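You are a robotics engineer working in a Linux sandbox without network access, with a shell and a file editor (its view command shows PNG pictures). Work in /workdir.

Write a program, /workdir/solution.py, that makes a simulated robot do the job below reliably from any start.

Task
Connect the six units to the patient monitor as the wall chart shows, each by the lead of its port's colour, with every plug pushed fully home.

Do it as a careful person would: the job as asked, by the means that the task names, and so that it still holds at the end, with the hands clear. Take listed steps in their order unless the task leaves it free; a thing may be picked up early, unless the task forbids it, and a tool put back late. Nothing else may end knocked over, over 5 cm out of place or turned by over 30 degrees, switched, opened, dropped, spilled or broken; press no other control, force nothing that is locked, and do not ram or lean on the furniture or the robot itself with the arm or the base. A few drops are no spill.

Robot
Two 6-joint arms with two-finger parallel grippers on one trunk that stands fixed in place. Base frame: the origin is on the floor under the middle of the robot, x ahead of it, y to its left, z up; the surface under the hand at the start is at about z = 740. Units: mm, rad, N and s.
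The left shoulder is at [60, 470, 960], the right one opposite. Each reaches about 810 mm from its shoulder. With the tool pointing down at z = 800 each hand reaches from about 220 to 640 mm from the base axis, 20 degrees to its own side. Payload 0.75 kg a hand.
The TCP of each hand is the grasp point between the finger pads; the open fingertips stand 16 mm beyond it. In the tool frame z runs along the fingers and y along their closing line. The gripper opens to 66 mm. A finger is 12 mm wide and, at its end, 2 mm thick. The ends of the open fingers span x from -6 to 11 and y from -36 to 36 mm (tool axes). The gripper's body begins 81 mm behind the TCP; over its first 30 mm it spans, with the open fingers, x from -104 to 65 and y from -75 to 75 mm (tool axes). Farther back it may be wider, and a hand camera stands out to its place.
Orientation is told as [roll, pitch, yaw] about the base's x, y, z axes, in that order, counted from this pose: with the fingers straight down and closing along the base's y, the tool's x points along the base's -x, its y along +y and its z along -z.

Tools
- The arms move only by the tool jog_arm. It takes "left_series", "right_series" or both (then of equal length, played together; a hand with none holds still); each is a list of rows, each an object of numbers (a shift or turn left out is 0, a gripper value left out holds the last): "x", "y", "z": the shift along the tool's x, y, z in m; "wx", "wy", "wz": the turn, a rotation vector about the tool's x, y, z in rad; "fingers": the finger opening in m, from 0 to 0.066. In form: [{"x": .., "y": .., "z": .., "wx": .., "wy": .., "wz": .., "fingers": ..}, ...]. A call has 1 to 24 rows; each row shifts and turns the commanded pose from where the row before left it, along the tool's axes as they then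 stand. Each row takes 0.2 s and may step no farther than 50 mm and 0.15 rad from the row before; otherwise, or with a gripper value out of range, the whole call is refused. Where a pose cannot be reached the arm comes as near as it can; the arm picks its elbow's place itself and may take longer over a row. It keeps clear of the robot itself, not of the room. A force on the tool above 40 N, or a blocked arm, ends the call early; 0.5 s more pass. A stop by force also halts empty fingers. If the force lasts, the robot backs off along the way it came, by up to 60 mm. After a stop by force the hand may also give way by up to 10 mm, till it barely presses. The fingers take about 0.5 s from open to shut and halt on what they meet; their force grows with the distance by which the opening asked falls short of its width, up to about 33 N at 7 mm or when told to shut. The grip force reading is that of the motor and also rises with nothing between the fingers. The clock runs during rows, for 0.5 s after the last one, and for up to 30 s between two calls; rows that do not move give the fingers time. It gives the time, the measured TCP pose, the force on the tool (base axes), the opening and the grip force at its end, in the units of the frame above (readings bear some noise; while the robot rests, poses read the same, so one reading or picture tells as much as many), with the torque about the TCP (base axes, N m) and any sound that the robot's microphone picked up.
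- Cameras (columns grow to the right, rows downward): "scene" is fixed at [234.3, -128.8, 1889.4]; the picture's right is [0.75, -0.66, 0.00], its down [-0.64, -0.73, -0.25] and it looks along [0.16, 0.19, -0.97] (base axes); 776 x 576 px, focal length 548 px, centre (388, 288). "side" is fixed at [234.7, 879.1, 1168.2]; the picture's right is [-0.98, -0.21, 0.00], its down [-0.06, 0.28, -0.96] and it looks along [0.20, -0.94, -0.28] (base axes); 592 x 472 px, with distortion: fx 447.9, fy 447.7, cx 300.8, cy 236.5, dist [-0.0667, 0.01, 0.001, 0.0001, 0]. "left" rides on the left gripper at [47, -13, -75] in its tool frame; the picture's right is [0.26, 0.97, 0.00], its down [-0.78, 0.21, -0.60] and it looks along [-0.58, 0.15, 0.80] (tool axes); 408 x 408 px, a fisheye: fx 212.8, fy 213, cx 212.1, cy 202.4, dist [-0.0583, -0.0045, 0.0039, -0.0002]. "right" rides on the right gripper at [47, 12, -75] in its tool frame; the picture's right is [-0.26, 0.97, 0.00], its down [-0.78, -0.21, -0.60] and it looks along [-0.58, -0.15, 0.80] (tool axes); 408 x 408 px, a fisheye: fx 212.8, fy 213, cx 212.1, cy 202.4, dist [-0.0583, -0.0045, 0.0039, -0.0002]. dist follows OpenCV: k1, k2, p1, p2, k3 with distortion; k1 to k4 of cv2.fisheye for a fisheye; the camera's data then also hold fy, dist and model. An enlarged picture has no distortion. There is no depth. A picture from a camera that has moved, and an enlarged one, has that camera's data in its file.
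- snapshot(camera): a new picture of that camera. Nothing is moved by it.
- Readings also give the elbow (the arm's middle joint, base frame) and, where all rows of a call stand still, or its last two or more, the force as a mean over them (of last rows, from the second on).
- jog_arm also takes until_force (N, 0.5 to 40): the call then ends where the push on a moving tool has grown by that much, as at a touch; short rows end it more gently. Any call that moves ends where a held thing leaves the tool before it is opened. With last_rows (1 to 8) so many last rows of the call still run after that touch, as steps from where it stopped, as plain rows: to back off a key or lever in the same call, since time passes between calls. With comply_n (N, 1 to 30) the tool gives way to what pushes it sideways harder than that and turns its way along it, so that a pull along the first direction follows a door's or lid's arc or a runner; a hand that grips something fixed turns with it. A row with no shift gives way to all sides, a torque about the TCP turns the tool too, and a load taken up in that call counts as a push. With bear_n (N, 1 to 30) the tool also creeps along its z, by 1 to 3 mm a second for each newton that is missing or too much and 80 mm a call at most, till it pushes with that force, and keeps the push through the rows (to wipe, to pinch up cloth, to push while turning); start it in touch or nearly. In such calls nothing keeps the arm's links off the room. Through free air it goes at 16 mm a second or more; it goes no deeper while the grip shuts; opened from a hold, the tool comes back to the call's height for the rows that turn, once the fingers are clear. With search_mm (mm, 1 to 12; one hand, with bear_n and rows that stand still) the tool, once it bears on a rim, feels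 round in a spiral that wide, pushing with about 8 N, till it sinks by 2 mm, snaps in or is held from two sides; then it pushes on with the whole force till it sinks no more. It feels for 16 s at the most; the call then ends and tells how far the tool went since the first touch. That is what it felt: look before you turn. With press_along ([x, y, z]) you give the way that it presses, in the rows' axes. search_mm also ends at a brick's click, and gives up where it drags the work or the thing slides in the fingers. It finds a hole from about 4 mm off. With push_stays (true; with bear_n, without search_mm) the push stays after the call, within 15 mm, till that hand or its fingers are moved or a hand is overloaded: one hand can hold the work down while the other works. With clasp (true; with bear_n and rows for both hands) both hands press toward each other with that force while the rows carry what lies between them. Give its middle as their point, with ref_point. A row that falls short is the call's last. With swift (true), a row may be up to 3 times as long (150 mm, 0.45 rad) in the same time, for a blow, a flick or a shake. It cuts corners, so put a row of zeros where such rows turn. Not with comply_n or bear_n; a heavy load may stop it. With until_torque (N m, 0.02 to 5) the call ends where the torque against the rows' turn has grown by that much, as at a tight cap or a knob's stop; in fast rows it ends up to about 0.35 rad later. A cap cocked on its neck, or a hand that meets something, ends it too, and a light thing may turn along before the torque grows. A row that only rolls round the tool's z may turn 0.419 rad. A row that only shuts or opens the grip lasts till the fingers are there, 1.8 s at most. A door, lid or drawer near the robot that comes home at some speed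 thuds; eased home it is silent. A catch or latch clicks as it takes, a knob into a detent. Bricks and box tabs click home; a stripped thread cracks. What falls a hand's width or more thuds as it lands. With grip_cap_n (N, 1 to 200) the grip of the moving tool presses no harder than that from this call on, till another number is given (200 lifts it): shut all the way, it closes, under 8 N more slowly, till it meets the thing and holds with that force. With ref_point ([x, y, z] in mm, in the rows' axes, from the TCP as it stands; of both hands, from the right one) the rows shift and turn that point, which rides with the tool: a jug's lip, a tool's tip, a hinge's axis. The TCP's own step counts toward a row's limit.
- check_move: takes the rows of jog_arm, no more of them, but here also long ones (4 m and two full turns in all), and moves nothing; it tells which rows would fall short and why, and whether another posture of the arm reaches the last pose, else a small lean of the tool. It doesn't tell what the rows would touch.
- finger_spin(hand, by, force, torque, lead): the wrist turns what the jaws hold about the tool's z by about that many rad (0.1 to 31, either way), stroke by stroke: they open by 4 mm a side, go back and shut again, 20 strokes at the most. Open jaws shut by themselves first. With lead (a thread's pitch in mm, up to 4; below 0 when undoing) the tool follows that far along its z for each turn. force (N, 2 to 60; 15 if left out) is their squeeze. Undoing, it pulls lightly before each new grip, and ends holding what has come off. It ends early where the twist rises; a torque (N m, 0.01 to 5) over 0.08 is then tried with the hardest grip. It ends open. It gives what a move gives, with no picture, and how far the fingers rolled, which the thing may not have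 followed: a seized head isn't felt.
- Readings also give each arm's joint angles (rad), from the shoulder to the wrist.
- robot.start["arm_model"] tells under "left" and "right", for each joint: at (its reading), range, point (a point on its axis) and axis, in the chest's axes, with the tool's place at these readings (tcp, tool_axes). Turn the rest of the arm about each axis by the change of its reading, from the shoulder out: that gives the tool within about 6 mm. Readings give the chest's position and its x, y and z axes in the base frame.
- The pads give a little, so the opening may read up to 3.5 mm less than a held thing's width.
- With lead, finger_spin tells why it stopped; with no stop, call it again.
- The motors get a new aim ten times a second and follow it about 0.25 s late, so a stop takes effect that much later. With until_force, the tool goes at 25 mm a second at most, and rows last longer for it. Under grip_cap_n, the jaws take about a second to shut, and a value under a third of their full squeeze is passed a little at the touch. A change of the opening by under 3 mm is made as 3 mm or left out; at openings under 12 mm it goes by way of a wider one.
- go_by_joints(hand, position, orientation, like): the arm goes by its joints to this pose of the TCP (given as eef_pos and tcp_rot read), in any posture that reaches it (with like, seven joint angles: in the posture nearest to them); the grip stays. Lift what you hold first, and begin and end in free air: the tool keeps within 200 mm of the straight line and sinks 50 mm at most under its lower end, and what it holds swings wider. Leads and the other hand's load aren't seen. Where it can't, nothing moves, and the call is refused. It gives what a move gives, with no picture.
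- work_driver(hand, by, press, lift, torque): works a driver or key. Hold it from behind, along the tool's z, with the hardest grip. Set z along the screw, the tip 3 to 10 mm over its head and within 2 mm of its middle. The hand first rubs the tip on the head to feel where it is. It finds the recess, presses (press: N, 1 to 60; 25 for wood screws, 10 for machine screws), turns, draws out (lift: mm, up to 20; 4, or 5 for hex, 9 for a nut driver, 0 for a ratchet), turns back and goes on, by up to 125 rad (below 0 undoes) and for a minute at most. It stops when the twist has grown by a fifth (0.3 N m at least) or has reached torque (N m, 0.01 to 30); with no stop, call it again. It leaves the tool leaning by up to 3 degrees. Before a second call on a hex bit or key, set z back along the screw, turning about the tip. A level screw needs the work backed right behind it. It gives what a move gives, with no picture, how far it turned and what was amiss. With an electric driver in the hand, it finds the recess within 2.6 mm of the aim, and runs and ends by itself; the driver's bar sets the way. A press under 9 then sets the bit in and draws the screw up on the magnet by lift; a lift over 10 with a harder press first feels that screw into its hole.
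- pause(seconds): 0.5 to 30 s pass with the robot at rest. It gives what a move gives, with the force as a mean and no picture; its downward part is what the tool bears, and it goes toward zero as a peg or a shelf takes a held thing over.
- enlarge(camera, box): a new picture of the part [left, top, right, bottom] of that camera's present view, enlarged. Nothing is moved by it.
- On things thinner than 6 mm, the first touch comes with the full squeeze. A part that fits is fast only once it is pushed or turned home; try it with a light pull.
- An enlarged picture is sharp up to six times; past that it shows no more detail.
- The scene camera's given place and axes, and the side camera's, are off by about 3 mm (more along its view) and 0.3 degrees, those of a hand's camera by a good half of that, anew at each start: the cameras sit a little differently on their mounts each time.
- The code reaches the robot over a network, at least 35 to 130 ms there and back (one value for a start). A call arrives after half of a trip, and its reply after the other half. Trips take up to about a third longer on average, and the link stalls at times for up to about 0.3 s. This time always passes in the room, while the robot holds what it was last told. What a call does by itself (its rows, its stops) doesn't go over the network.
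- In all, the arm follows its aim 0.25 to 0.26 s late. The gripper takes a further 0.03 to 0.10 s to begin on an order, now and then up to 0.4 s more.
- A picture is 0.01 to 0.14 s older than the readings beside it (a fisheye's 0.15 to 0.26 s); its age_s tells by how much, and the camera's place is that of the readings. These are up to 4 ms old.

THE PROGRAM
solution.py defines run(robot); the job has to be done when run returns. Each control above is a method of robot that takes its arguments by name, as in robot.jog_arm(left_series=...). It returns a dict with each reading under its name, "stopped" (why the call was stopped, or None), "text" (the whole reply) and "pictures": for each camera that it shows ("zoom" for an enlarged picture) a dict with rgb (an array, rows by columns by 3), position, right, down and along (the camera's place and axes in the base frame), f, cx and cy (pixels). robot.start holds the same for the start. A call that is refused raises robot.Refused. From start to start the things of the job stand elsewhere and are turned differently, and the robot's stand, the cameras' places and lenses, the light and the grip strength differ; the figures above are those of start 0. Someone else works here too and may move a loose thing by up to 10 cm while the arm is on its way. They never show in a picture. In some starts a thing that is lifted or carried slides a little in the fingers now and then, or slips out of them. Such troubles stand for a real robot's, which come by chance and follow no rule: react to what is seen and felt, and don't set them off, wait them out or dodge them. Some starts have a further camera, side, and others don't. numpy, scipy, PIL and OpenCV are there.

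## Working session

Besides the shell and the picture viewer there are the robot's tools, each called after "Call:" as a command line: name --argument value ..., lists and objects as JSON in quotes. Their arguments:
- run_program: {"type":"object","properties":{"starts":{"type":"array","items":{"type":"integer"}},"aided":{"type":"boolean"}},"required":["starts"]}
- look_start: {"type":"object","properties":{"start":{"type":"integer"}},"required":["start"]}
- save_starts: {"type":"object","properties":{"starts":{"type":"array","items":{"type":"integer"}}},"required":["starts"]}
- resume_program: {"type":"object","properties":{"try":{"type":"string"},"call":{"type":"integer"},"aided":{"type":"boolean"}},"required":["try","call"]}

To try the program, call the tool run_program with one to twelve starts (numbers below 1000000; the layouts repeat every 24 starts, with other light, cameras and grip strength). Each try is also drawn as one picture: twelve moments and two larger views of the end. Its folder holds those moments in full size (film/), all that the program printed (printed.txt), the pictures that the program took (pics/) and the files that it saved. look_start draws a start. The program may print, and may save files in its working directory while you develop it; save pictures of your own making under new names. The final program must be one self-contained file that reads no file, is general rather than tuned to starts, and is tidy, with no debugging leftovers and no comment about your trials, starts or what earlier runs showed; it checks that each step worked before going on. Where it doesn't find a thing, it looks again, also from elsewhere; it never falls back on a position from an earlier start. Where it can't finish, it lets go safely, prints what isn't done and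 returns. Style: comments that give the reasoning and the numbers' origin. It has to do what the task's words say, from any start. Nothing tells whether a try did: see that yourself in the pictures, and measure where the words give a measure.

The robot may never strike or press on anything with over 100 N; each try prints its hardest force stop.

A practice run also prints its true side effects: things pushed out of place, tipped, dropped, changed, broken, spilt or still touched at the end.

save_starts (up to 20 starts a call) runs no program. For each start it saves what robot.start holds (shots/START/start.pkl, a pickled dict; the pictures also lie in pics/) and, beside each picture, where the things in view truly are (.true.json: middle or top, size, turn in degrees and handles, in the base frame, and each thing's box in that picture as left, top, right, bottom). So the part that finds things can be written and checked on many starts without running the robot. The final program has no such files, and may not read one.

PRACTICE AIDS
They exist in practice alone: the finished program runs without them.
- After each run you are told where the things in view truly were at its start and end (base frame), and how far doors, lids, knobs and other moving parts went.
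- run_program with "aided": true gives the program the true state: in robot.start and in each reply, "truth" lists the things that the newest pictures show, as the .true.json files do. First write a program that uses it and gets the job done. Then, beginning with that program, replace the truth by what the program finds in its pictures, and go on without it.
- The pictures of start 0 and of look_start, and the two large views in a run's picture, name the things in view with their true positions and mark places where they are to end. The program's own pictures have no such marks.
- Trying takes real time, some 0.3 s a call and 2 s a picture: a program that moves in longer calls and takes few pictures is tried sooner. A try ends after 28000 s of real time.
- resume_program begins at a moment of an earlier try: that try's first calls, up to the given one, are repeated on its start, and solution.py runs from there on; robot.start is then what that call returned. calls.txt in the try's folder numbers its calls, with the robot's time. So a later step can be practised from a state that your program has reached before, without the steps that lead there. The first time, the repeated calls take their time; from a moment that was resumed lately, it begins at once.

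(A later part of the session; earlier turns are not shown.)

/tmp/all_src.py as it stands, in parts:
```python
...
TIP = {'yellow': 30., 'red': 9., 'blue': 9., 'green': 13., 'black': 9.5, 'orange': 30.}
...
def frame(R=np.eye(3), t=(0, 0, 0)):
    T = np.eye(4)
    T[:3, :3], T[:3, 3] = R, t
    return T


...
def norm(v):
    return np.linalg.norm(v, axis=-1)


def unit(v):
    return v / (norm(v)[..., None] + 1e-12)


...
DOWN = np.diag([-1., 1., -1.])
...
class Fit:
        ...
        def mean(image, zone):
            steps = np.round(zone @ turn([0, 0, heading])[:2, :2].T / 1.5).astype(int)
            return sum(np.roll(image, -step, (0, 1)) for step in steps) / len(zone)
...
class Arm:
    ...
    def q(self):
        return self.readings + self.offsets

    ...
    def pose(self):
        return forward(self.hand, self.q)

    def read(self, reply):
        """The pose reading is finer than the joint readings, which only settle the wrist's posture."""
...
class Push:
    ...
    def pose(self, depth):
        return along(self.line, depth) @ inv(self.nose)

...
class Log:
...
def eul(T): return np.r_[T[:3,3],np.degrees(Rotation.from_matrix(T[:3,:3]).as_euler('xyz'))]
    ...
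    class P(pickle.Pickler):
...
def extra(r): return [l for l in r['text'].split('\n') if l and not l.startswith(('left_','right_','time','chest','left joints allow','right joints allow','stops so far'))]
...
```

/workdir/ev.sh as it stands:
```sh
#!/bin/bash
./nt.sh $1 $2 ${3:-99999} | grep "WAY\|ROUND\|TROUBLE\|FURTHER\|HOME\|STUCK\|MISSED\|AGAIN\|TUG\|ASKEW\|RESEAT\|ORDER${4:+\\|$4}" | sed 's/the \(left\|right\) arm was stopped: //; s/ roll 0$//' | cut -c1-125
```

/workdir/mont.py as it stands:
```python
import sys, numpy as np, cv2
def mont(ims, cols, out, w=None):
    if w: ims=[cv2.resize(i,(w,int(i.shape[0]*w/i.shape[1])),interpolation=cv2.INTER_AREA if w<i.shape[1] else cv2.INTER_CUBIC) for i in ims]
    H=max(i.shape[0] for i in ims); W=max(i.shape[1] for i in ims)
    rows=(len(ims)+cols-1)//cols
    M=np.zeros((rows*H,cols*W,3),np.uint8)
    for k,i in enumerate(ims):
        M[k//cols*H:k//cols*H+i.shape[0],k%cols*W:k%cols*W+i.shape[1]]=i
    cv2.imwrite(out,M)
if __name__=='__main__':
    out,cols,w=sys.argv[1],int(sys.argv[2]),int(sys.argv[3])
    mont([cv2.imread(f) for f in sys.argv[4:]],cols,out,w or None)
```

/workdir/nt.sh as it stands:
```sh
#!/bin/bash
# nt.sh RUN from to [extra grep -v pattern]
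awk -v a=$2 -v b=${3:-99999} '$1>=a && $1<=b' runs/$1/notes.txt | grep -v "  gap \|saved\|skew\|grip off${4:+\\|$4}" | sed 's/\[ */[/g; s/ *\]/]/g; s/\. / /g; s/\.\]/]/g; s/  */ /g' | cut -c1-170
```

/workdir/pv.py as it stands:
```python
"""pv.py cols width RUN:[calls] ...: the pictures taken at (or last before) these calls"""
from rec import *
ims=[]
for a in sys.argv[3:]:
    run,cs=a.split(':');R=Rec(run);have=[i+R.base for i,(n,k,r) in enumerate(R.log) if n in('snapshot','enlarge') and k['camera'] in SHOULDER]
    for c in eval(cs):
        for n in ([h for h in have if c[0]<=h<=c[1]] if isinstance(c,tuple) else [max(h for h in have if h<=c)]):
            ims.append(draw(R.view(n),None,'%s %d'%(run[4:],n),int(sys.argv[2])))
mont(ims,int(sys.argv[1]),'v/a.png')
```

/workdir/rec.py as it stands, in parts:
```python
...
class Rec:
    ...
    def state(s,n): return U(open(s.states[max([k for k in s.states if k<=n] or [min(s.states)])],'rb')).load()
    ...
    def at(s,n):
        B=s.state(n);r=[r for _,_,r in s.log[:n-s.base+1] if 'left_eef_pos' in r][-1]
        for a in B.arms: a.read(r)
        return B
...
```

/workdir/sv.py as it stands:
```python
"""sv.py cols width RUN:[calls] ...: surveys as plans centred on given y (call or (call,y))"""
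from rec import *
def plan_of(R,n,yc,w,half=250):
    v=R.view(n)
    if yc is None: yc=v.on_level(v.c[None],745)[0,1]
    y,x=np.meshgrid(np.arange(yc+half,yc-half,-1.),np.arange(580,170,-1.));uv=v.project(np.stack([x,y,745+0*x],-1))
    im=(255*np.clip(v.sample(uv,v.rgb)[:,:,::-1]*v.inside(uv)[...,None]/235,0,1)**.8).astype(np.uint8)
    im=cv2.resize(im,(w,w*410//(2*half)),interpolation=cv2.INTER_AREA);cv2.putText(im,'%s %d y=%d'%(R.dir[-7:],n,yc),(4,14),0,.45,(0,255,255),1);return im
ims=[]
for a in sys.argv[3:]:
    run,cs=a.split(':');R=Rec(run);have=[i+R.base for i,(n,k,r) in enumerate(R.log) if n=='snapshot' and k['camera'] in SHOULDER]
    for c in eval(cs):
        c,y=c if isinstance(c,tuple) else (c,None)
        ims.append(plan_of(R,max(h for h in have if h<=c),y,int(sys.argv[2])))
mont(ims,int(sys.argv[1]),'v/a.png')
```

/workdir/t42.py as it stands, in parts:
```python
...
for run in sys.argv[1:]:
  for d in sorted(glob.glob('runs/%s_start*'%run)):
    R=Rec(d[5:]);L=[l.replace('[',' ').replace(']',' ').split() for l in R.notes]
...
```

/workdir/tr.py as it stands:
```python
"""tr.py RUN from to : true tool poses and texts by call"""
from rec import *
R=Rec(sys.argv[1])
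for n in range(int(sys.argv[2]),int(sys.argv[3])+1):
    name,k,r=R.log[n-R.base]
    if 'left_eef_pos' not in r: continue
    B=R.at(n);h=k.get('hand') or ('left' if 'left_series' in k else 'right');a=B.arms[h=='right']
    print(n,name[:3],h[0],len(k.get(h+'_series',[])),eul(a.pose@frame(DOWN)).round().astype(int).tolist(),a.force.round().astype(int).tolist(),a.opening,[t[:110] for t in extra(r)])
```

View /workdir/v/a.png

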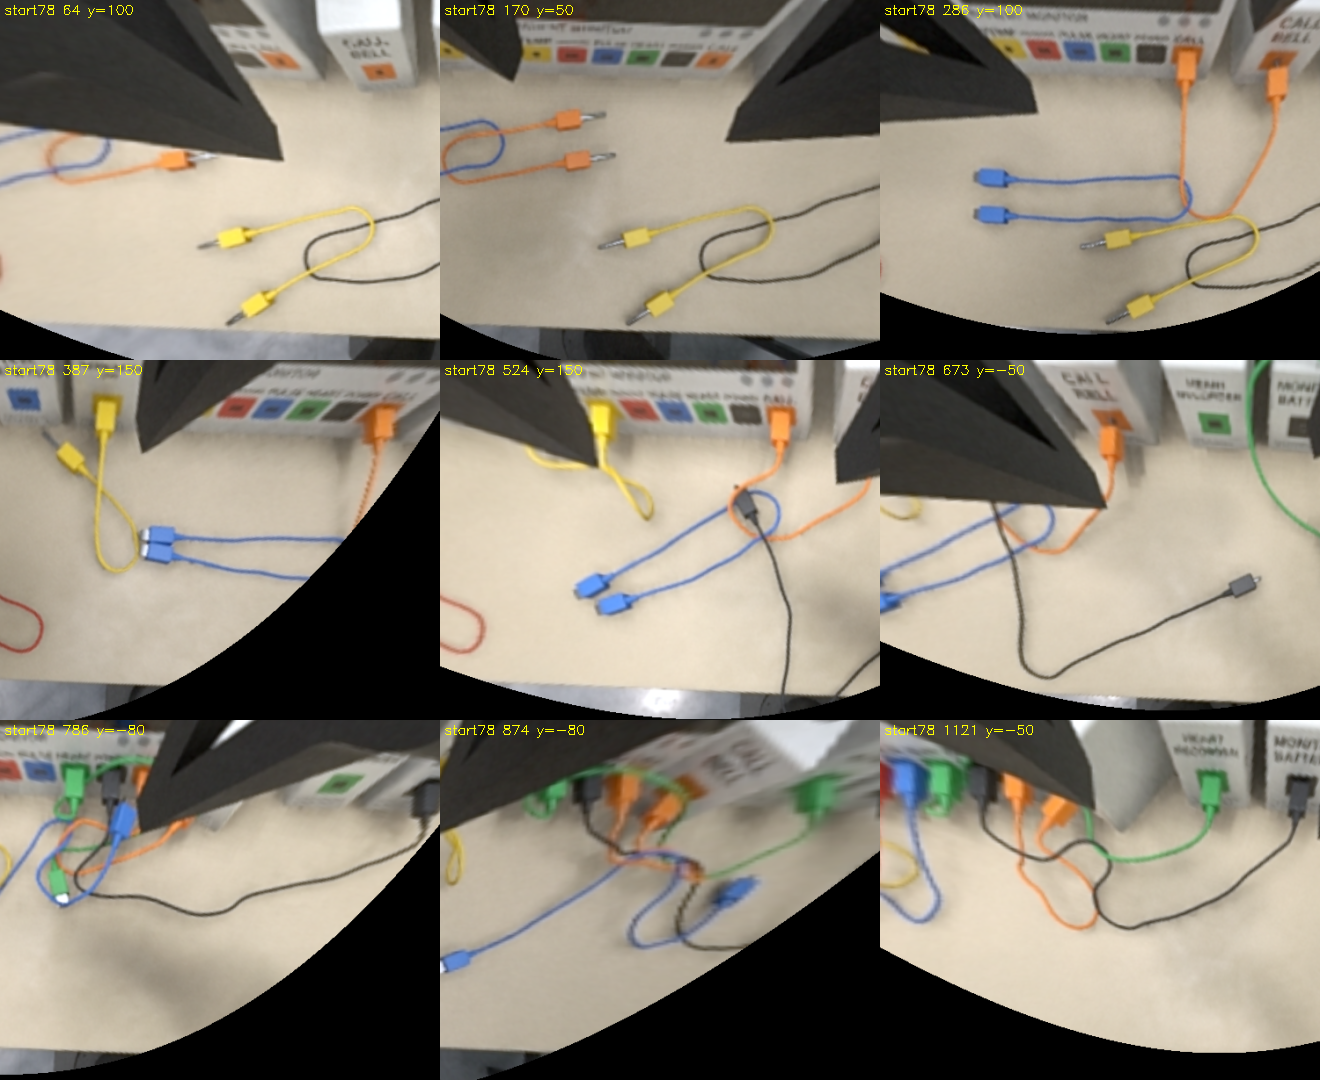

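```bash
cd /workdir && export OMP_NUM_THREADS=1; grep -v "  gap\|saved\|  fit" runs/041_start78/notes.txt | awk '$1>=178 && $1<=250' | sed 's/\[ */[/g; s/ *\]/]/g; s/\. / /g; s/\.\]/]/g; s/  */ /g' | cut -c1-120; grep "backed\|slack" runs/041_start78/notes.txt | head -20; python3 tr.py 041_start78 213 213;python3 tr.py 041_start78 236 236; python3 - <<'E'
from rec import *
R=Rec('041_start78')
for n in (166,248):
    B=R.state(n);print({k:eul(T)[[0,1,5]].round().tolist() for k,T in B.devices.items()})
E
```

```text
181 in hand 101 0.89 [-0.8 0.6 0.7 0.2 0.3 -0.1] 16.8
182 port orange 87 1.00 [-0.4 0.04 0.13 -0.03 0.01 -0.02]
188 skew 7.1
189 push 4 2 [4 0.2 0.3 -0.3 -0.1 0.3] [-5 9 8] 1.00 16.8
190 push 4 2 [10.6 0.9 0.3 -0.1 -0.2 0.2] [-6 8 9] 1.00 16.8
191 push 4 2 [12.7 -1.1 -1.1 -0.3 0.1 0.2] [-7 10 10] 1.00 16.8
192 push 4 2 [12.7 -1.3 -1.3 -0.4 0.3 0.2] [-8 10 10] 1.00 16.8
193 push 1.5 7 [17.9 0.3 0.4 -0.6 -0.1 0.6] [-8 2 3] 1.00 16.8
194 push 4 7 [21.9 -0.8 -0.7 -0.2 0.1 0.1] [-11 10 10] 1.00 16.8
195 push 4 7 [23.7 -1.1 -0.8 -0.2 0.2 0.3] [-14 13 14] 1.00 16.8
196 push 4 7 [23.9 -1.2 -1.2 -0 0.3 0.4] [-15 14 15] 1.00 16.8
197 push 1.5 12 [24.1 -1.3 -1.2 -0.2 0 0.5] [-16 6 7] 1.00 16.8
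198 push 1.5 17 [24.1 -2.5 -1.6 -0.6 0.2 0.3] [-15 4 3] 0.84 16.8
199 push 1.5 20 [24.5 -2.6 -1.8 -0.6 0.2 0.3] [-19 14 9] 0.71 16.8
200 push 1.5 23 [24.6 -4.5 -1.1 -1.1 0.1 0.3] [-20 13 9] 0.62 16.8
201 push 1.5 26 [23.8 -7.9 -0.5 -1.7 0.1 0.4] [-25 19 12] 0.55 16.9
201 STUCK orange orange [23.8 -7.9 -0.5] roll -30
206 port orange 51 0.91 [0.39 -7.16 0.11 0 0 3.14]
206 CHECK orange orange 127 0.82 [-10.7 0.5 0 -29.5 -0.2 -0.4] 1.00
214 shut 16.9 of 20.1 5.0
214 skew 9.7
215 push 4 2 [21.6 0 -0.1 -0 0 0] [-10 -8 4] 1.00 16.9
216 push 1.5 7 [23.4 -1.3 -0.7 -0.2 -0.1 0] [-9 -2 3] 1.00 16.9
217 push 4 7 [23.6 -1.1 -0.9 -0.3 0 -0.1] [-19 -12 5] 1.00 16.8
218 push 1.5 12 [23.7 -1.2 -0.8 -0.3 0 -0.1] [-17 -1 6] 1.00 16.8
219 push 1.5 17 [23.9 -0.2 -0.6 0 -0 -0] [-19 -1 7] 0.86 16.8
220 push 1.5 20 [23.9 -0.1 -0.5 0 -0 -0] [-24 -6 3] 0.73 16.8
221 push 1.5 23 [24.7 1.5 1 0.5 -0.1 -0.1] [-23 -4 2] 0.63 16.9
222 push 1.5 26 [25.6 3.6 2.4 0.8 -0.4 -0.1] [-27 -6 0] 0.56 16.9
223 push 1.5 29 [26.4 5.1 3.8 1.2 -0.5 0] [-28 -4 -1] 0.50 17.0
224 push 0.5 32 [27.4 6.6 5.6 1.8 -0.8 0] [-24 0 0] 0.45 17.1
224 AGAIN stuck
229 port orange 62 0.97 [5.27 8.42 -0.17 0.01 -0 -4.38]
229 CHECK orange orange 146 0.95 [-9.9 -0.6 -0.1 -14.7 0.2 0.4] 1.00
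235 shut 16.9 of 18.0 5.0
235 skew 6.8
236 push 4 2 [21.2 0.5 0.2 0.2 0.1 -0.2] [-7 -0 -1] 1.00 16.9
237 push 1.5 7 [21.5 0.9 0.5 0.2 0.2 -0.1] [-6 4 -0] 1.00 16.9
238 push 1.5 12 [21.8 1.2 0.5 0.4 0.2 -0.1] [-10 8 0] 1.00 16.9
239 push 1.5 17 [22.1 1.2 0.7 0.5 0.3 -0.4] [-19 2 0] 0.81 16.9
240 push 1.5 20 [22.6 2.3 2.8 1 0.1 -0.6] [-21 2 -5] 0.69 16.9
241 push 1.5 23 [23.5 4.2 4.7 1.6 -0.1 -0.6] [-19 6 -5] 0.59 17.0
242 push 1.5 26 [24.7 6.7 7.5 2 -0.3 -0.5] [-21 4 -6] 0.52 17.1
242 AGAIN stuck
247 port orange 49 0.91 [1.92 7.09 0.22 0.01 0 -4.42]
247 CHECK orange orange 138 0.91 [-10.6 -0.2 -0 -13.4 0 0.3] 1.00
249 port orange 74 1.00 [-0.33 0.33 0.08 0 0 -0.09]
98 backed monitor [-1.5 -2.5 -1.1]
108 backed monitor [-1.1 -4.6  0.5]
110 slack yellow 34
121 backed yellow [33.02 -4.78 -5.14] slack 2
123 slack red 13
131 backed red [13.71  1.36 -6.12] slack 1
133 slack blue 9
140 backed blue [ 8.95 -0.73 -4.22] slack 1
142 slack black 49
163 backed black [47.65  5.97 -3.32] slack 2
165 slack orange 4
165 slack green -0
213 go_ r 0 [452, -97, 793, -23, -44, 23] [-1, 2, 3] 26.8 []
236 go_ r 0 [456, -88, 791, -21, -43, 19] [-7, -1, -1] 16.9 []
{'monitor': [494.0, 100.0, -2.0], 'green': [482.0, -185.0, -3.0], 'orange': [479.0, -91.0, 5.0], 'black': [475.0, -273.0, -5.0], 'yellow': [499.0, 282.0, -3.0], 'blue': [503.0, 371.0, -3.0], 'red': [507.0, 460.0, -4.0]}
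{'monitor': [494.0, 100.0, -2.0], 'green': [482.0, -185.0, -3.0], 'orange': [484.0, -82.0, -1.0], 'black': [475.0, -273.0, -5.0], 'yellow': [499.0, 282.0, -3.0], 'blue': [503.0, 371.0, -3.0], 'red': [507.0, 460.0, -4.0]}
```

```bash
cd /workdir && export OMP_NUM_THREADS=1; cat > t44.py <<'E'
from rec import *
rows=[]
for run in sys.argv[1:]:
  for d in sorted(glob.glob('runs/%s_start*'%run)):
    L=[l.replace('[',' ').replace(']',' ').split() for l in open(d+'/notes.txt')];key=None
    gaps={}
    for l in L:
        if l[1]=='CHECK' and float(l[5])>.6: gaps.setdefault((l[2],l[3]),[]).append((int(l[0]),float(l[6])))
    for i,l in enumerate(L):
        if l[1]=='skew': sk=float(l[2]);P=[]
        if l[1]=='push' and 'P' in dir(): P.append(l)
        if l[1]=='CHECK': key=l[2],l[3]
        if l[1] in('HOME','STUCK','AGAIN') and len(P)>1:
            if l[1]!='AGAIN': key=l[2],l[3]
            ok=l[1]=='HOME' or l[2]=='home';p=P[-1];g=[g for n,g in gaps.get(key,[]) if n>int(l[0])][:1]
            rows.append((d[5:8]+d[14:],l[0],l[1],ok,key,sk,float(p[3]),[float(x) for x in p[4:7]],float(p[13]),float(p[4])-float(P[-2][4]),g,norm(np.array(p[10:13],float))))
print(len(rows))
for r in rows:
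    if not r[3]: print(r[0],r[1],r[2],r[4][0],r[4][1][:3],'skew',r[5],'F',r[6],r[7],r[8],'read %.0f'%r[11],r[10])
U=[r for r in rows if r[4][1]!='monitor' and r[2]!='AGAIN']
for lo,hi in((0,2),(2,5),(5,10),(10,40)):
    S=[r for r in U if lo<=abs(r[5])<hi];print('skew',lo,hi,len(S),'stuck',sum(not r[3] for r in S))
print('snap force',np.percentile([r[6] for r in rows if r[3]],[10,50,75,90,97,100]))
G=np.array([(r[9],r[10][0]) for r in rows if r[3] and r[10]])
for lo,hi in((-9,1),(1,2),(2,3),(3,5),(5,99)):
    S=G[(G[:,0]>=lo)&(G[:,0]<hi),1];print('last step',lo,hi,len(S),np.percentile(S,[0,10,50,90]).round(1))
print([(r[0],r[4],r[9],r[10]) for r in rows if r[3] and r[10] and r[10][0]<-1.05])
E
python3 t44.py 040 041
```

```text
308
04059 474 STUCK red mon skew 0.0 F 17.0 [6.3, 1.5, 0.1] 0.77 read 29 [-1.8]
04059 752 STUCK green gre skew 0.1 F 29.0 [10.3, -0.3, -0.7] 1.0 read 38 [-3.6]
04062 728 STUCK green gre skew -2.4 F 23.0 [11.9, -3.0, -2.6] 1.0 read 38 [-4.3]
04063 1063 AGAIN red mon skew -0.0 F 35.0 [10.1, -1.7, 1.0] 0.72 read 27 [0.4]
04065 339 STUCK yellow yel skew 0.3 F 29.0 [22.1, 8.6, -0.0] 0.4 read 25 [-9.2]
04067 253 STUCK orange ora skew -4.2 F 23.0 [23.2, -6.8, -1.1] 0.44 read 14 [-11.5]
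04067 870 AGAIN yellow mon skew -0.0 F 35.0 [30.2, -3.0, -0.6] 0.72 read 35 [-0.1]
04070 187 STUCK orange ora skew -3.4 F 20.0 [20.6, -6.0, 2.2] 0.49 read 27 [-12.9]
04070 204 AGAIN orange ora skew -2.3 F 23.0 [22.3, -1.9, 2.7] 1.0 read 37 [-10.4]
04070 785 AGAIN orange ora skew -7.2 F 32.0 [28.2, -0.2, 2.8] 0.9 read 38 [-3.4]
04070 804 AGAIN orange ora skew -7.0 F 26.0 [29.5, -6.3, 1.9] 0.39 read 17 [-3.5]
04071 911 AGAIN green gre skew -0.9 F 32.0 [15.6, -0.2, 2.1] 1.0 read 38 [0.2]
04172 496 STUCK green gre skew -0.4 F 29.0 [11.4, -0.5, -1.2] 0.8 read 38 [-3.5]
04174 401 STUCK yellow mon skew 0.0 F 23.0 [20.5, 0.2, -0.3] 0.63 read 38 [-10.8]
04174 424 AGAIN yellow mon skew 0.0 F 29.0 [27.7, 0.3, 0.6] 0.52 read 37 [-2.3]
04174 896 STUCK black mon skew 0.0 F 17.0 [7.4, 0.0, -1.6] 1.0 read 25 [-5.3]
04174 1121 STUCK green gre skew 0.3 F 29.0 [11.3, 1.3, -0.9] 1.0 read 37 [-3.4]
04175 663 STUCK blue blu skew -0.0 F 29.0 [9.3, -0.1, -0.4] 1.0 read 33 [-0.8]
04175 745 STUCK red red skew 7.6 F 26.0 [12.0, -2.7, -2.1] 1.0 read 37 [0.7]
04175 820 AGAIN yellow mon skew -0.0 F 35.0 [32.5, -0.4, -0.1] 0.63 read 32 [0.1]
04176 565 STUCK blue blu skew 4.0 F 26.0 [9.8, 1.8, 0.5] 1.0 read 39 [-1.0]
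04178 201 STUCK orange ora skew 7.1 F 26.0 [23.8, -7.9, -0.5] 0.55 read 34 [-10.7]
04178 224 AGAIN orange ora skew 9.7 F 32.0 [27.4, 6.6, 5.6] 0.45 read 24 [-9.9]
04178 242 AGAIN orange ora skew 6.8 F 26.0 [24.7, 6.7, 7.5] 0.52 read 22 [-10.6]
04178 844 STUCK green gre skew -0.2 F 29.0 [12.9, 0.7, -0.8] 0.77 read 35 [-3.2]
04180 415 STUCK green mon skew -0.0 F 23.0 [9.9, 0.5, 0.5] 0.64 read 22 [-1.2]
04181 229 AGAIN orange ora skew -4.2 F 26.0 [32.4, 1.4, -0.7] 1.0 read 38 [-0.0]
04185 621 STUCK green gre skew 0.2 F 26.0 [11.6, -0.8, -0.9] 1.0 read 40 [-3.5]
04189 332 STUCK yellow yel skew 0.9 F 26.0 [21.7, 7.4, 1.4] 0.45 read 31 [-10.3]
04189 522 STUCK yellow mon skew -0.0 F 23.0 [25.8, 0.8, -1.2] 0.66 read 36 [-4.2]
04189 542 AGAIN yellow mon skew -0.0 F 29.0 [24.5, 1.0, 0.0] 0.52 read 34 [-3.9]
04189 804 STUCK red red skew 0.1 F 26.0 [6.8, 1.6, -0.4] 1.0 read 33 [-2.5]
04189 1145 AGAIN yellow yel skew 13.7 F 32.0 [29.9, 7.3, 0.1] 0.34 read 28 [-9.7]
04195 275 STUCK orange mon skew -0.0 F 26.0 [21.1, -0.4, -0.6] 0.5 read 38 [-9.9]
04195 322 AGAIN orange mon skew -0.0 F 29.0 [29.2, -1.1, -0.5] 0.45 read 36 [0.1]
04195 494 STUCK black mon skew -0.0 F 23.0 [15.9, -2.0, 3.8] 0.6 read 40 [-3.5]
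04195 828 STUCK red red skew -0.8 F 32.0 [10.2, -2.6, -2.2] 1.0 read 38 [0.1]
04195 1026 AGAIN blue blu skew 2.3 F 29.0 [26.3, -1.7, 0.4] 1.0 read 37 [-0.3]
04195 1070 AGAIN black mon skew 0.0 F 29.0 [4.8, -1.0, -0.1] 0.49 read 34 [-3.1]
04195 1089 AGAIN black mon skew 0.0 F 29.0 [7.1, -1.3, -0.5] 0.49 read 37 [-2.6]
skew 0 2 83 stuck 10
skew 2 5 19 stuck 4
skew 5 10 20 stuck 2
skew 10 40 15 stuck 0
snap force [12. 17. 20. 23. 29. 32.]
last step -9 1 6 [-1.2 -1.2 -0.5  0.3]
last step 1 2 49 [-1.9 -1.2 -0.2  0.3]
last step 2 3 112 [-3.1 -0.8 -0.1  0.2]
last step 3 5 82 [-1.7 -0.6 -0.2  0.1]
last step 5 99 9 [-0.4 -0.3 -0.2 -0.1]
[('04059', ('black', 'monitor'), 1.3000000000000007, [-1.4]), ('04063', ('red', 'monitor'), 0.9000000000000004, [-1.2]), ('04064', ('blue', 'monitor'), 0.7000000000000011, [-1.1]), ('04067', ('yellow', 'monitor'), 1.5, [-1.6]), ('04067', ('black', 'monitor'), 1.6999999999999993, [-1.5]), ('04068', ('black', 'black'), 2.5999999999999996, [-1.3]), ('04070', ('yellow', 'yellow'), 2.1999999999999993, [-1.2]), ('04175', ('yellow', 'monitor'), 3.1000000000000014, [-1.7]), ('04178', ('yellow', 'yellow'), 3.3999999999999986, [-1.1]), ('04178', ('yellow', 'monitor'), 1.6000000000000014, [-1.2]), ('04181', ('orange', 'monitor'), 2.5, [-1.3]), ('04181', ('blue', 'blue'), 1.0999999999999996, [-1.3]), ('04185', ('orange', 'monitor'), 3.6999999999999993, [-1.3]), ('04195', ('orange', 'orange'), 3.1000000000000014, [-1.4]), ('04195', ('orange', 'monitor'), 2.0, [-1.6]), ('04195', ('blue', 'monitor'), 2.3999999999999995, [-3.1]), ('04195', ('blue', 'blue'), 1.799999999999999, [-1.9])]
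```

```bash
cd /workdir && export OMP_NUM_THREADS=1; cat > t45.py <<'E'
from rec import *
rows=[]
for d in sorted(glob.glob('runs/04[01]_start*')):
    R=Rec(d[5:]);L=[l.replace('[',' ').replace(']',' ').split() for l in R.notes];B=R.state(200)
    for l in L:
        if l[1]=='HOME':
            n=int(l[0]);g=[float(m[6]) for m in L if m[1]=='CHECK' and m[2:4]==l[2:4] and int(m[0])>n and float(m[5])>.6][:1]
            h=R.log[n][1]['hand'];a=B.arms[h=='right'];P=[]
            for m in (n,n+1,n+2): a.read(R.log[m][2]);P.append(a.pose)
            ax=unit(P[0][:3,2]*[1,1,0])
            if g and l[3]=='monitor': rows.append((g[0],float(l[4])-TIP[l[2]],(P[1]-P[0])[:3,3]@ax,(P[2]-P[0])[:3,3]@ax))
rows=np.array(sorted(rows));print(rows[:14].round(1));print(rows[14:].mean(0),np.corrcoef(rows.T)[0])
E
python3 t45.py;  ./ev.sh 041_start95 150 1300; python3 sv.py 3 440 "041_start95:[(180,200),(330,150),(500,0),(700,200),(790,250),(836,200),(880,200),(945,200),(1166,100)]"
```

```text
[[-3.1  0.6  0.  -0.7]
 [-1.7  0.1 -0.3 -0.9]
 [-1.6  0.1 -0.1  0.3]
 [-1.5  1.1 -0.1  0.8]
 [-1.4  0.3  0.   0. ]
 [-1.3 -0.6  0.1 -0.1]
 [-1.3 -0.5  0.4  0.2]
 [-1.2 -0.6  0.4  0.3]
 [-1.2 -0.5 -0.1 -0.1]
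 [-1.1 -0.2 -0.3 -0.1]
 [-1.  -0.6  0.1  0.4]
 [-1.  -0.2  0.4 -0. ]
 [-1.  -0.1  0.  -0.2]
 [-1.   1.8 -0.2 -0.3]]
[-0.21  0.78  0.16  0.17] [1.   0.28 0.03 0.12]
181 ORDER ('orange', 'yellow', 'black', 'green', 'blue', 'red')
188 ROUND orange orange [388 124 745 0 1 -43] right [0 0 28 6] [326 -13 -63] pivot
230 HOME orange orange [30.5 -0.4 -0.4]
239 WAY orange monitor [395 63 743 -24 9 92] right [45 0 0 1] 
243 WAY orange monitor [393 68 753 -21 13 90] left [45 0 0 1] 
275 STUCK orange monitor [21.1 -0.4 -0.6]
299 AGAIN home
322 AGAIN stuck
333 WAY yellow yellow [269 65 742 2 6 99] left [25 0 0 1] 
365 HOME yellow yellow [31.5 0.2 0.8]
373 WAY yellow monitor [375 157 746 -0 -0 -62] left [45 0 0 1] 
403 HOME yellow monitor [31.2 0.1 -0.6]
413 ROUND black monitor [502 -236 747 -5 6 -86] right [20 0 0 6] [404 -73 -46] 
431 WAY black monitor [403 -71 749 -5 2 -45] left [45 0 0 1] 
453 MISSED black monitor [1.6 -3.8 -0.3]
471 MISSED black monitor [2.6 -3.1 -0.3]
494 STUCK black monitor [15.9 -2 3.8]
507 TROUBLE the fingers shut on 18 mm, not on the black plug alone
518 WAY black black [405 -124 749 -6 1 -44] right [45 0 0 1] 
539 HOME black black [10 0.3 0.3]
547 ROUND green monitor [422 -285 748 -1 0 -66] right [45 0 0 6] [431 86 34] 
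567 ROUND green monitor [431 86 747 -1 -1 56] left [30 0 -12 6] [454 122 56] pivot
601 HOME green monitor [13.5 -0.3 0.4]
611 WAY green green [387 -216 750 0 2 -78] right [35 0 0 1] 
636 HOME green green [13.7 -0.9 0.2]
650 WAY blue monitor [326 491 745 3 2 105] left [45 0 0 1] 
674 HOME blue monitor [9.6 0.1 -0.2]
682 WAY blue blue [297 409 743 1 4 93] left [45 0 0 1] 
704 HOME blue blue [11.2 -0.2 -0.4]
723 ROUND red monitor [419 250 763 -0 -2 129] left [-25 0 0 6] [311 318 109] pivot
726 WAY red monitor [413 262 772 -21 31 132] left [45 0 0 1] 
755 HOME red monitor [8.6 -0.1 -0.2]
778 TUG red [431 394 745 1 1 86] [424 344 747 0 0 60] left [45 0 0 2] [355 287 747 0 0 60]
799 WAY red red [376 332 748 3 1 69] left [45 0 0 1] 
828 STUCK red red [10.2 -2.6 -2.2]
840 ROUND red red [418 472 745 -3 1 78] left [30 0 -20 6] [395 498 58] pivot
843 TROUBLE stopped in row 10 (left hand): the force on the tool passed its limit at 53 N (the readings are from after the st
883 ROUND red red [417 473 746 2 -1 79] left [30 0 -28 6] [395 499 59] pivot
885 TROUBLE stopped in row 5 (left hand): the force on the tool passed its limit at 46 N (the readings are from after the sto
901 TUG red [417 473 746 2 -1 79] [401 423 747 0 0 50] left [20 0 0 2] [297 338 747 0 0 50]
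904 TROUBLE stopped in row 4 (left hand): the force on the tool passed its limit at 53 N (the readings are from after the sto
907 FURTHER stopped in row 1 (left hand): the force on the tool passed its limit at 40 N (the readings are from after the sto
915 ROUND red red [416 473 747 2 -0 79] left [30 0 -28 6] [395 499 59] pivot
919 TROUBLE stopped in row 3 (left hand): the force on the tool passed its limit at 54 N (the readings are from after the sto
935 TUG red [416 473 747 2 -0 79] [400 423 747 0 0 50] left [20 0 0 2] [311 362 747 0 0 50]
949 TROUBLE something lies under the fingers
960 ROUND red red [416 474 747 1 -0 79] left [30 0 -20 6] [401 470 59] pivot
994 HOME red red [10.2 1 -0.6]
1026 AGAIN stuck
1070 AGAIN stuck
1089 AGAIN stuck
1149 AGAIN home
```

View /workdir/v/a.png

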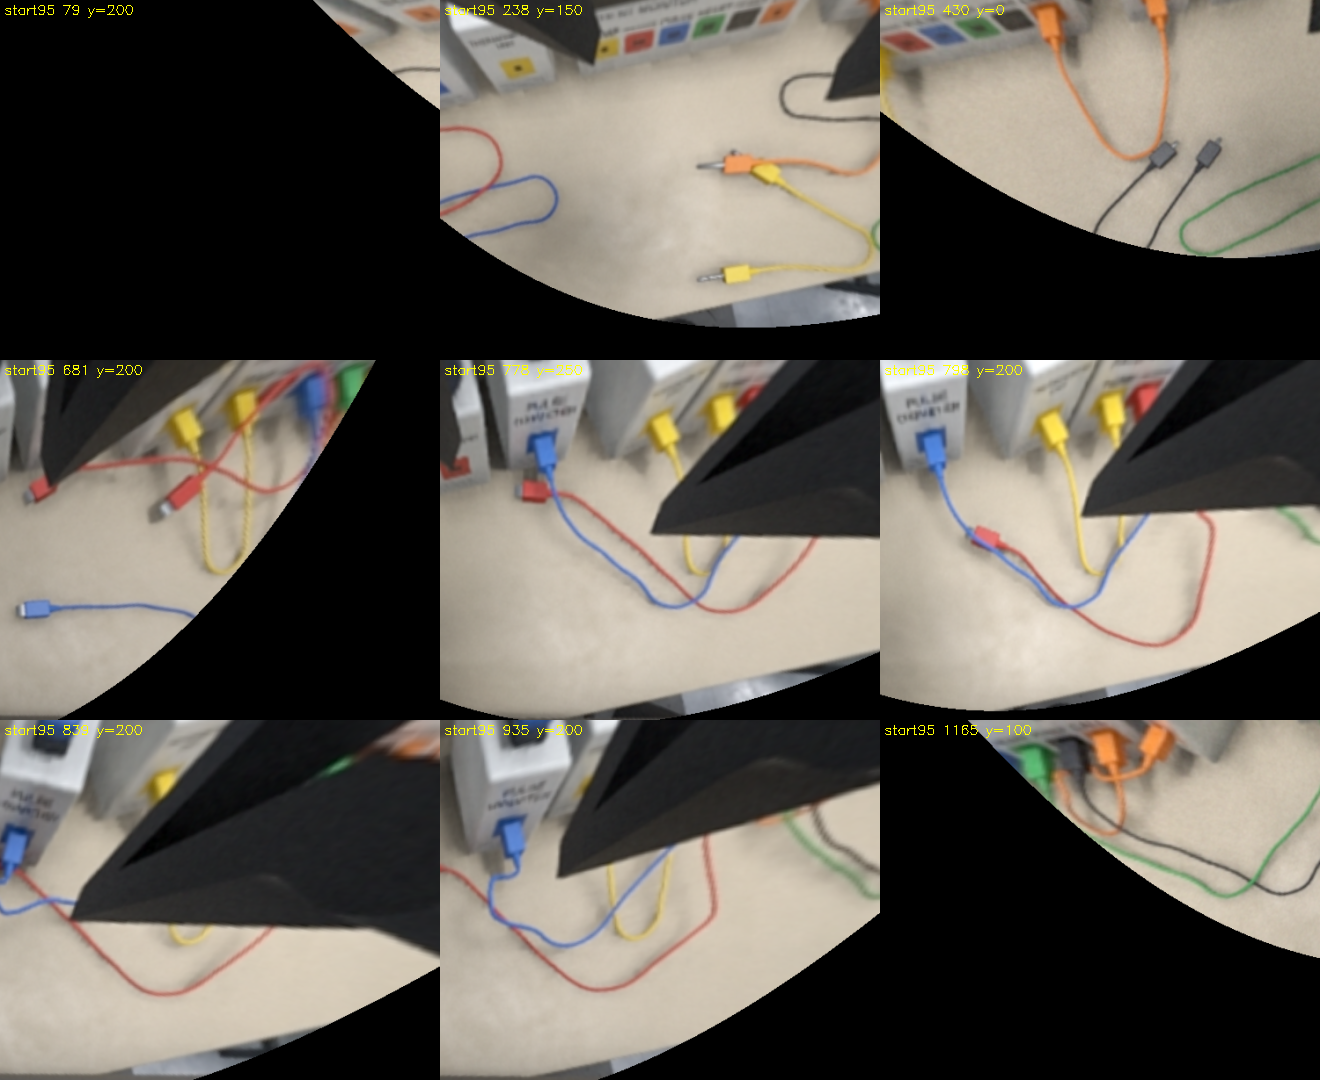

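```bash
cd /workdir && export OMP_NUM_THREADS=1; python3 - <<'E'
from rec import *
R=Rec('041_start95')
for n in (842,843,884,885,903,904,907,918,919):
    name,k,r=R.log[n]
    if 'left_eef_pos' not in r: print(n,name);continue
    B=R.at(n);a=B.arms[0];print(n,name,len(k.get('left_series',[])),r['time'],eul(a.pose@frame(DOWN)).round(),a.q.round(2),'elbow',r['left_elbow'],a.force.round(),[t[:150] for t in extra(r)][1:])
E
ls runs/041_start95/film; grep -n "^8[34][0-9] \|^84[0-9] " runs/041_start95/notes.txt | grep -v "  fit" | cut -c1-140 | head -12;  python3 pv.py 4 330 "041_start95:[(829,840),(1045,1056)]"
```

```text
842 jog_arm 16 1218.1 [ 416.  439. 1000.  -50.    8.  117.] [-0.38 -0.32  2.37 -2.1  -0.65 -0.08] elbow [22.0, 485.0, 1263.0] [-0. -1.  4.] []
843 jog_arm 11 1220.5 [420. 470. 849. -33. -25.  96.] [-0.3   0.14  2.39 -1.84 -0.59  0.17] elbow [156.2, 441.0, 1249.1] [-22.  -1.  40.] []
884 jog_arm 21 1274.9 [446. 454. 875. -40. -17.  90.] [-0.23  0.06  2.41 -1.59 -0.37  0.04] elbow [134.1, 454.0, 1256.0] [0. 0. 1.] []
885 jog_arm 6 1276.3 [439. 458. 864. -39. -24.  95.] [-0.32  0.13  2.38 -1.68 -0.58  0.04] elbow [152.9, 440.1, 1249.9] [-4.  0. 44.] []
903 enlarge
904 jog_arm 6 1298.6 [402. 424. 818.  -2. -21.  53.] [-0.33  0.22  2.25  0.62  0.61 -1.74] elbow [176.9, 431.9, 1239.9] [-8.  1.  7.] []
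907 jog_arm 4 1301.5 [402. 423. 819.  -2. -21.  53.] [-0.33  0.22  2.25  0.61  0.61 -1.74] elbow [176.0, 432.0, 1239.9] [-2. -1.  2.] []
918 enlarge
919 jog_arm 7 1320.8 [425. 471. 839. -37. -25.  98.] [-0.32  0.2   2.42 -1.6  -0.61 -0.11] elbow [171.0, 434.9, 1242.8] [-2. -0.  2.] []
00_0s.png
01_55s.png
02_100s.png
03_170s.png
04_266s.png
05_373s.png
06_574s.png
07_751s.png
08_928s.png
09_1144s.png
10_1343s.png
11_1638s.png
582:833 port red 96 1.00 [  2.87  37.9   -0.01  -0.01   0.01 -14.09]
583:833 CHECK red red 19 0.12 [-8.  -0.  -0.  -0.8 -0.   0. ] 0.00
584:835 port red 68 1.00 [-0.3   0.13  0.1  -0.03  0.01 -0.05]
585:835 CHECK red red 16 0.14 [-7.5 -1.2  0.   1.  -0.  -0.1] 0.00
586:835 saved
587:837 port red 96 1.00 [-0.18  0.42  0.33 -0.02  0.01 -0.05]
589:840 ROUND red red [418. 472. 745.  -3.   1.  78.] left [ 30.   0. -20.   6.] [395. 498.  58.] pivot
590:843 TROUBLE the left arm was stopped: stopped in row 10 (left hand): the force on the tool passed its limit at 53 N (the readings are fr
591:847 port monitor 4 0.03 [-1.67  1.35 -0.14 -0.01  0.01  0.18]
592:847 port monitor 2 0.01 [-2.21  1.53 -0.26 -0.01 -0.01  2.68]
593:847 port monitor 3 0.02 [ 0.74 -0.96  0.08  0.01  0.    7.72]
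594:847 port monitor 20 0.14 [-7.97 25.96 -0.01  0.03 -0.   -0.32]
```

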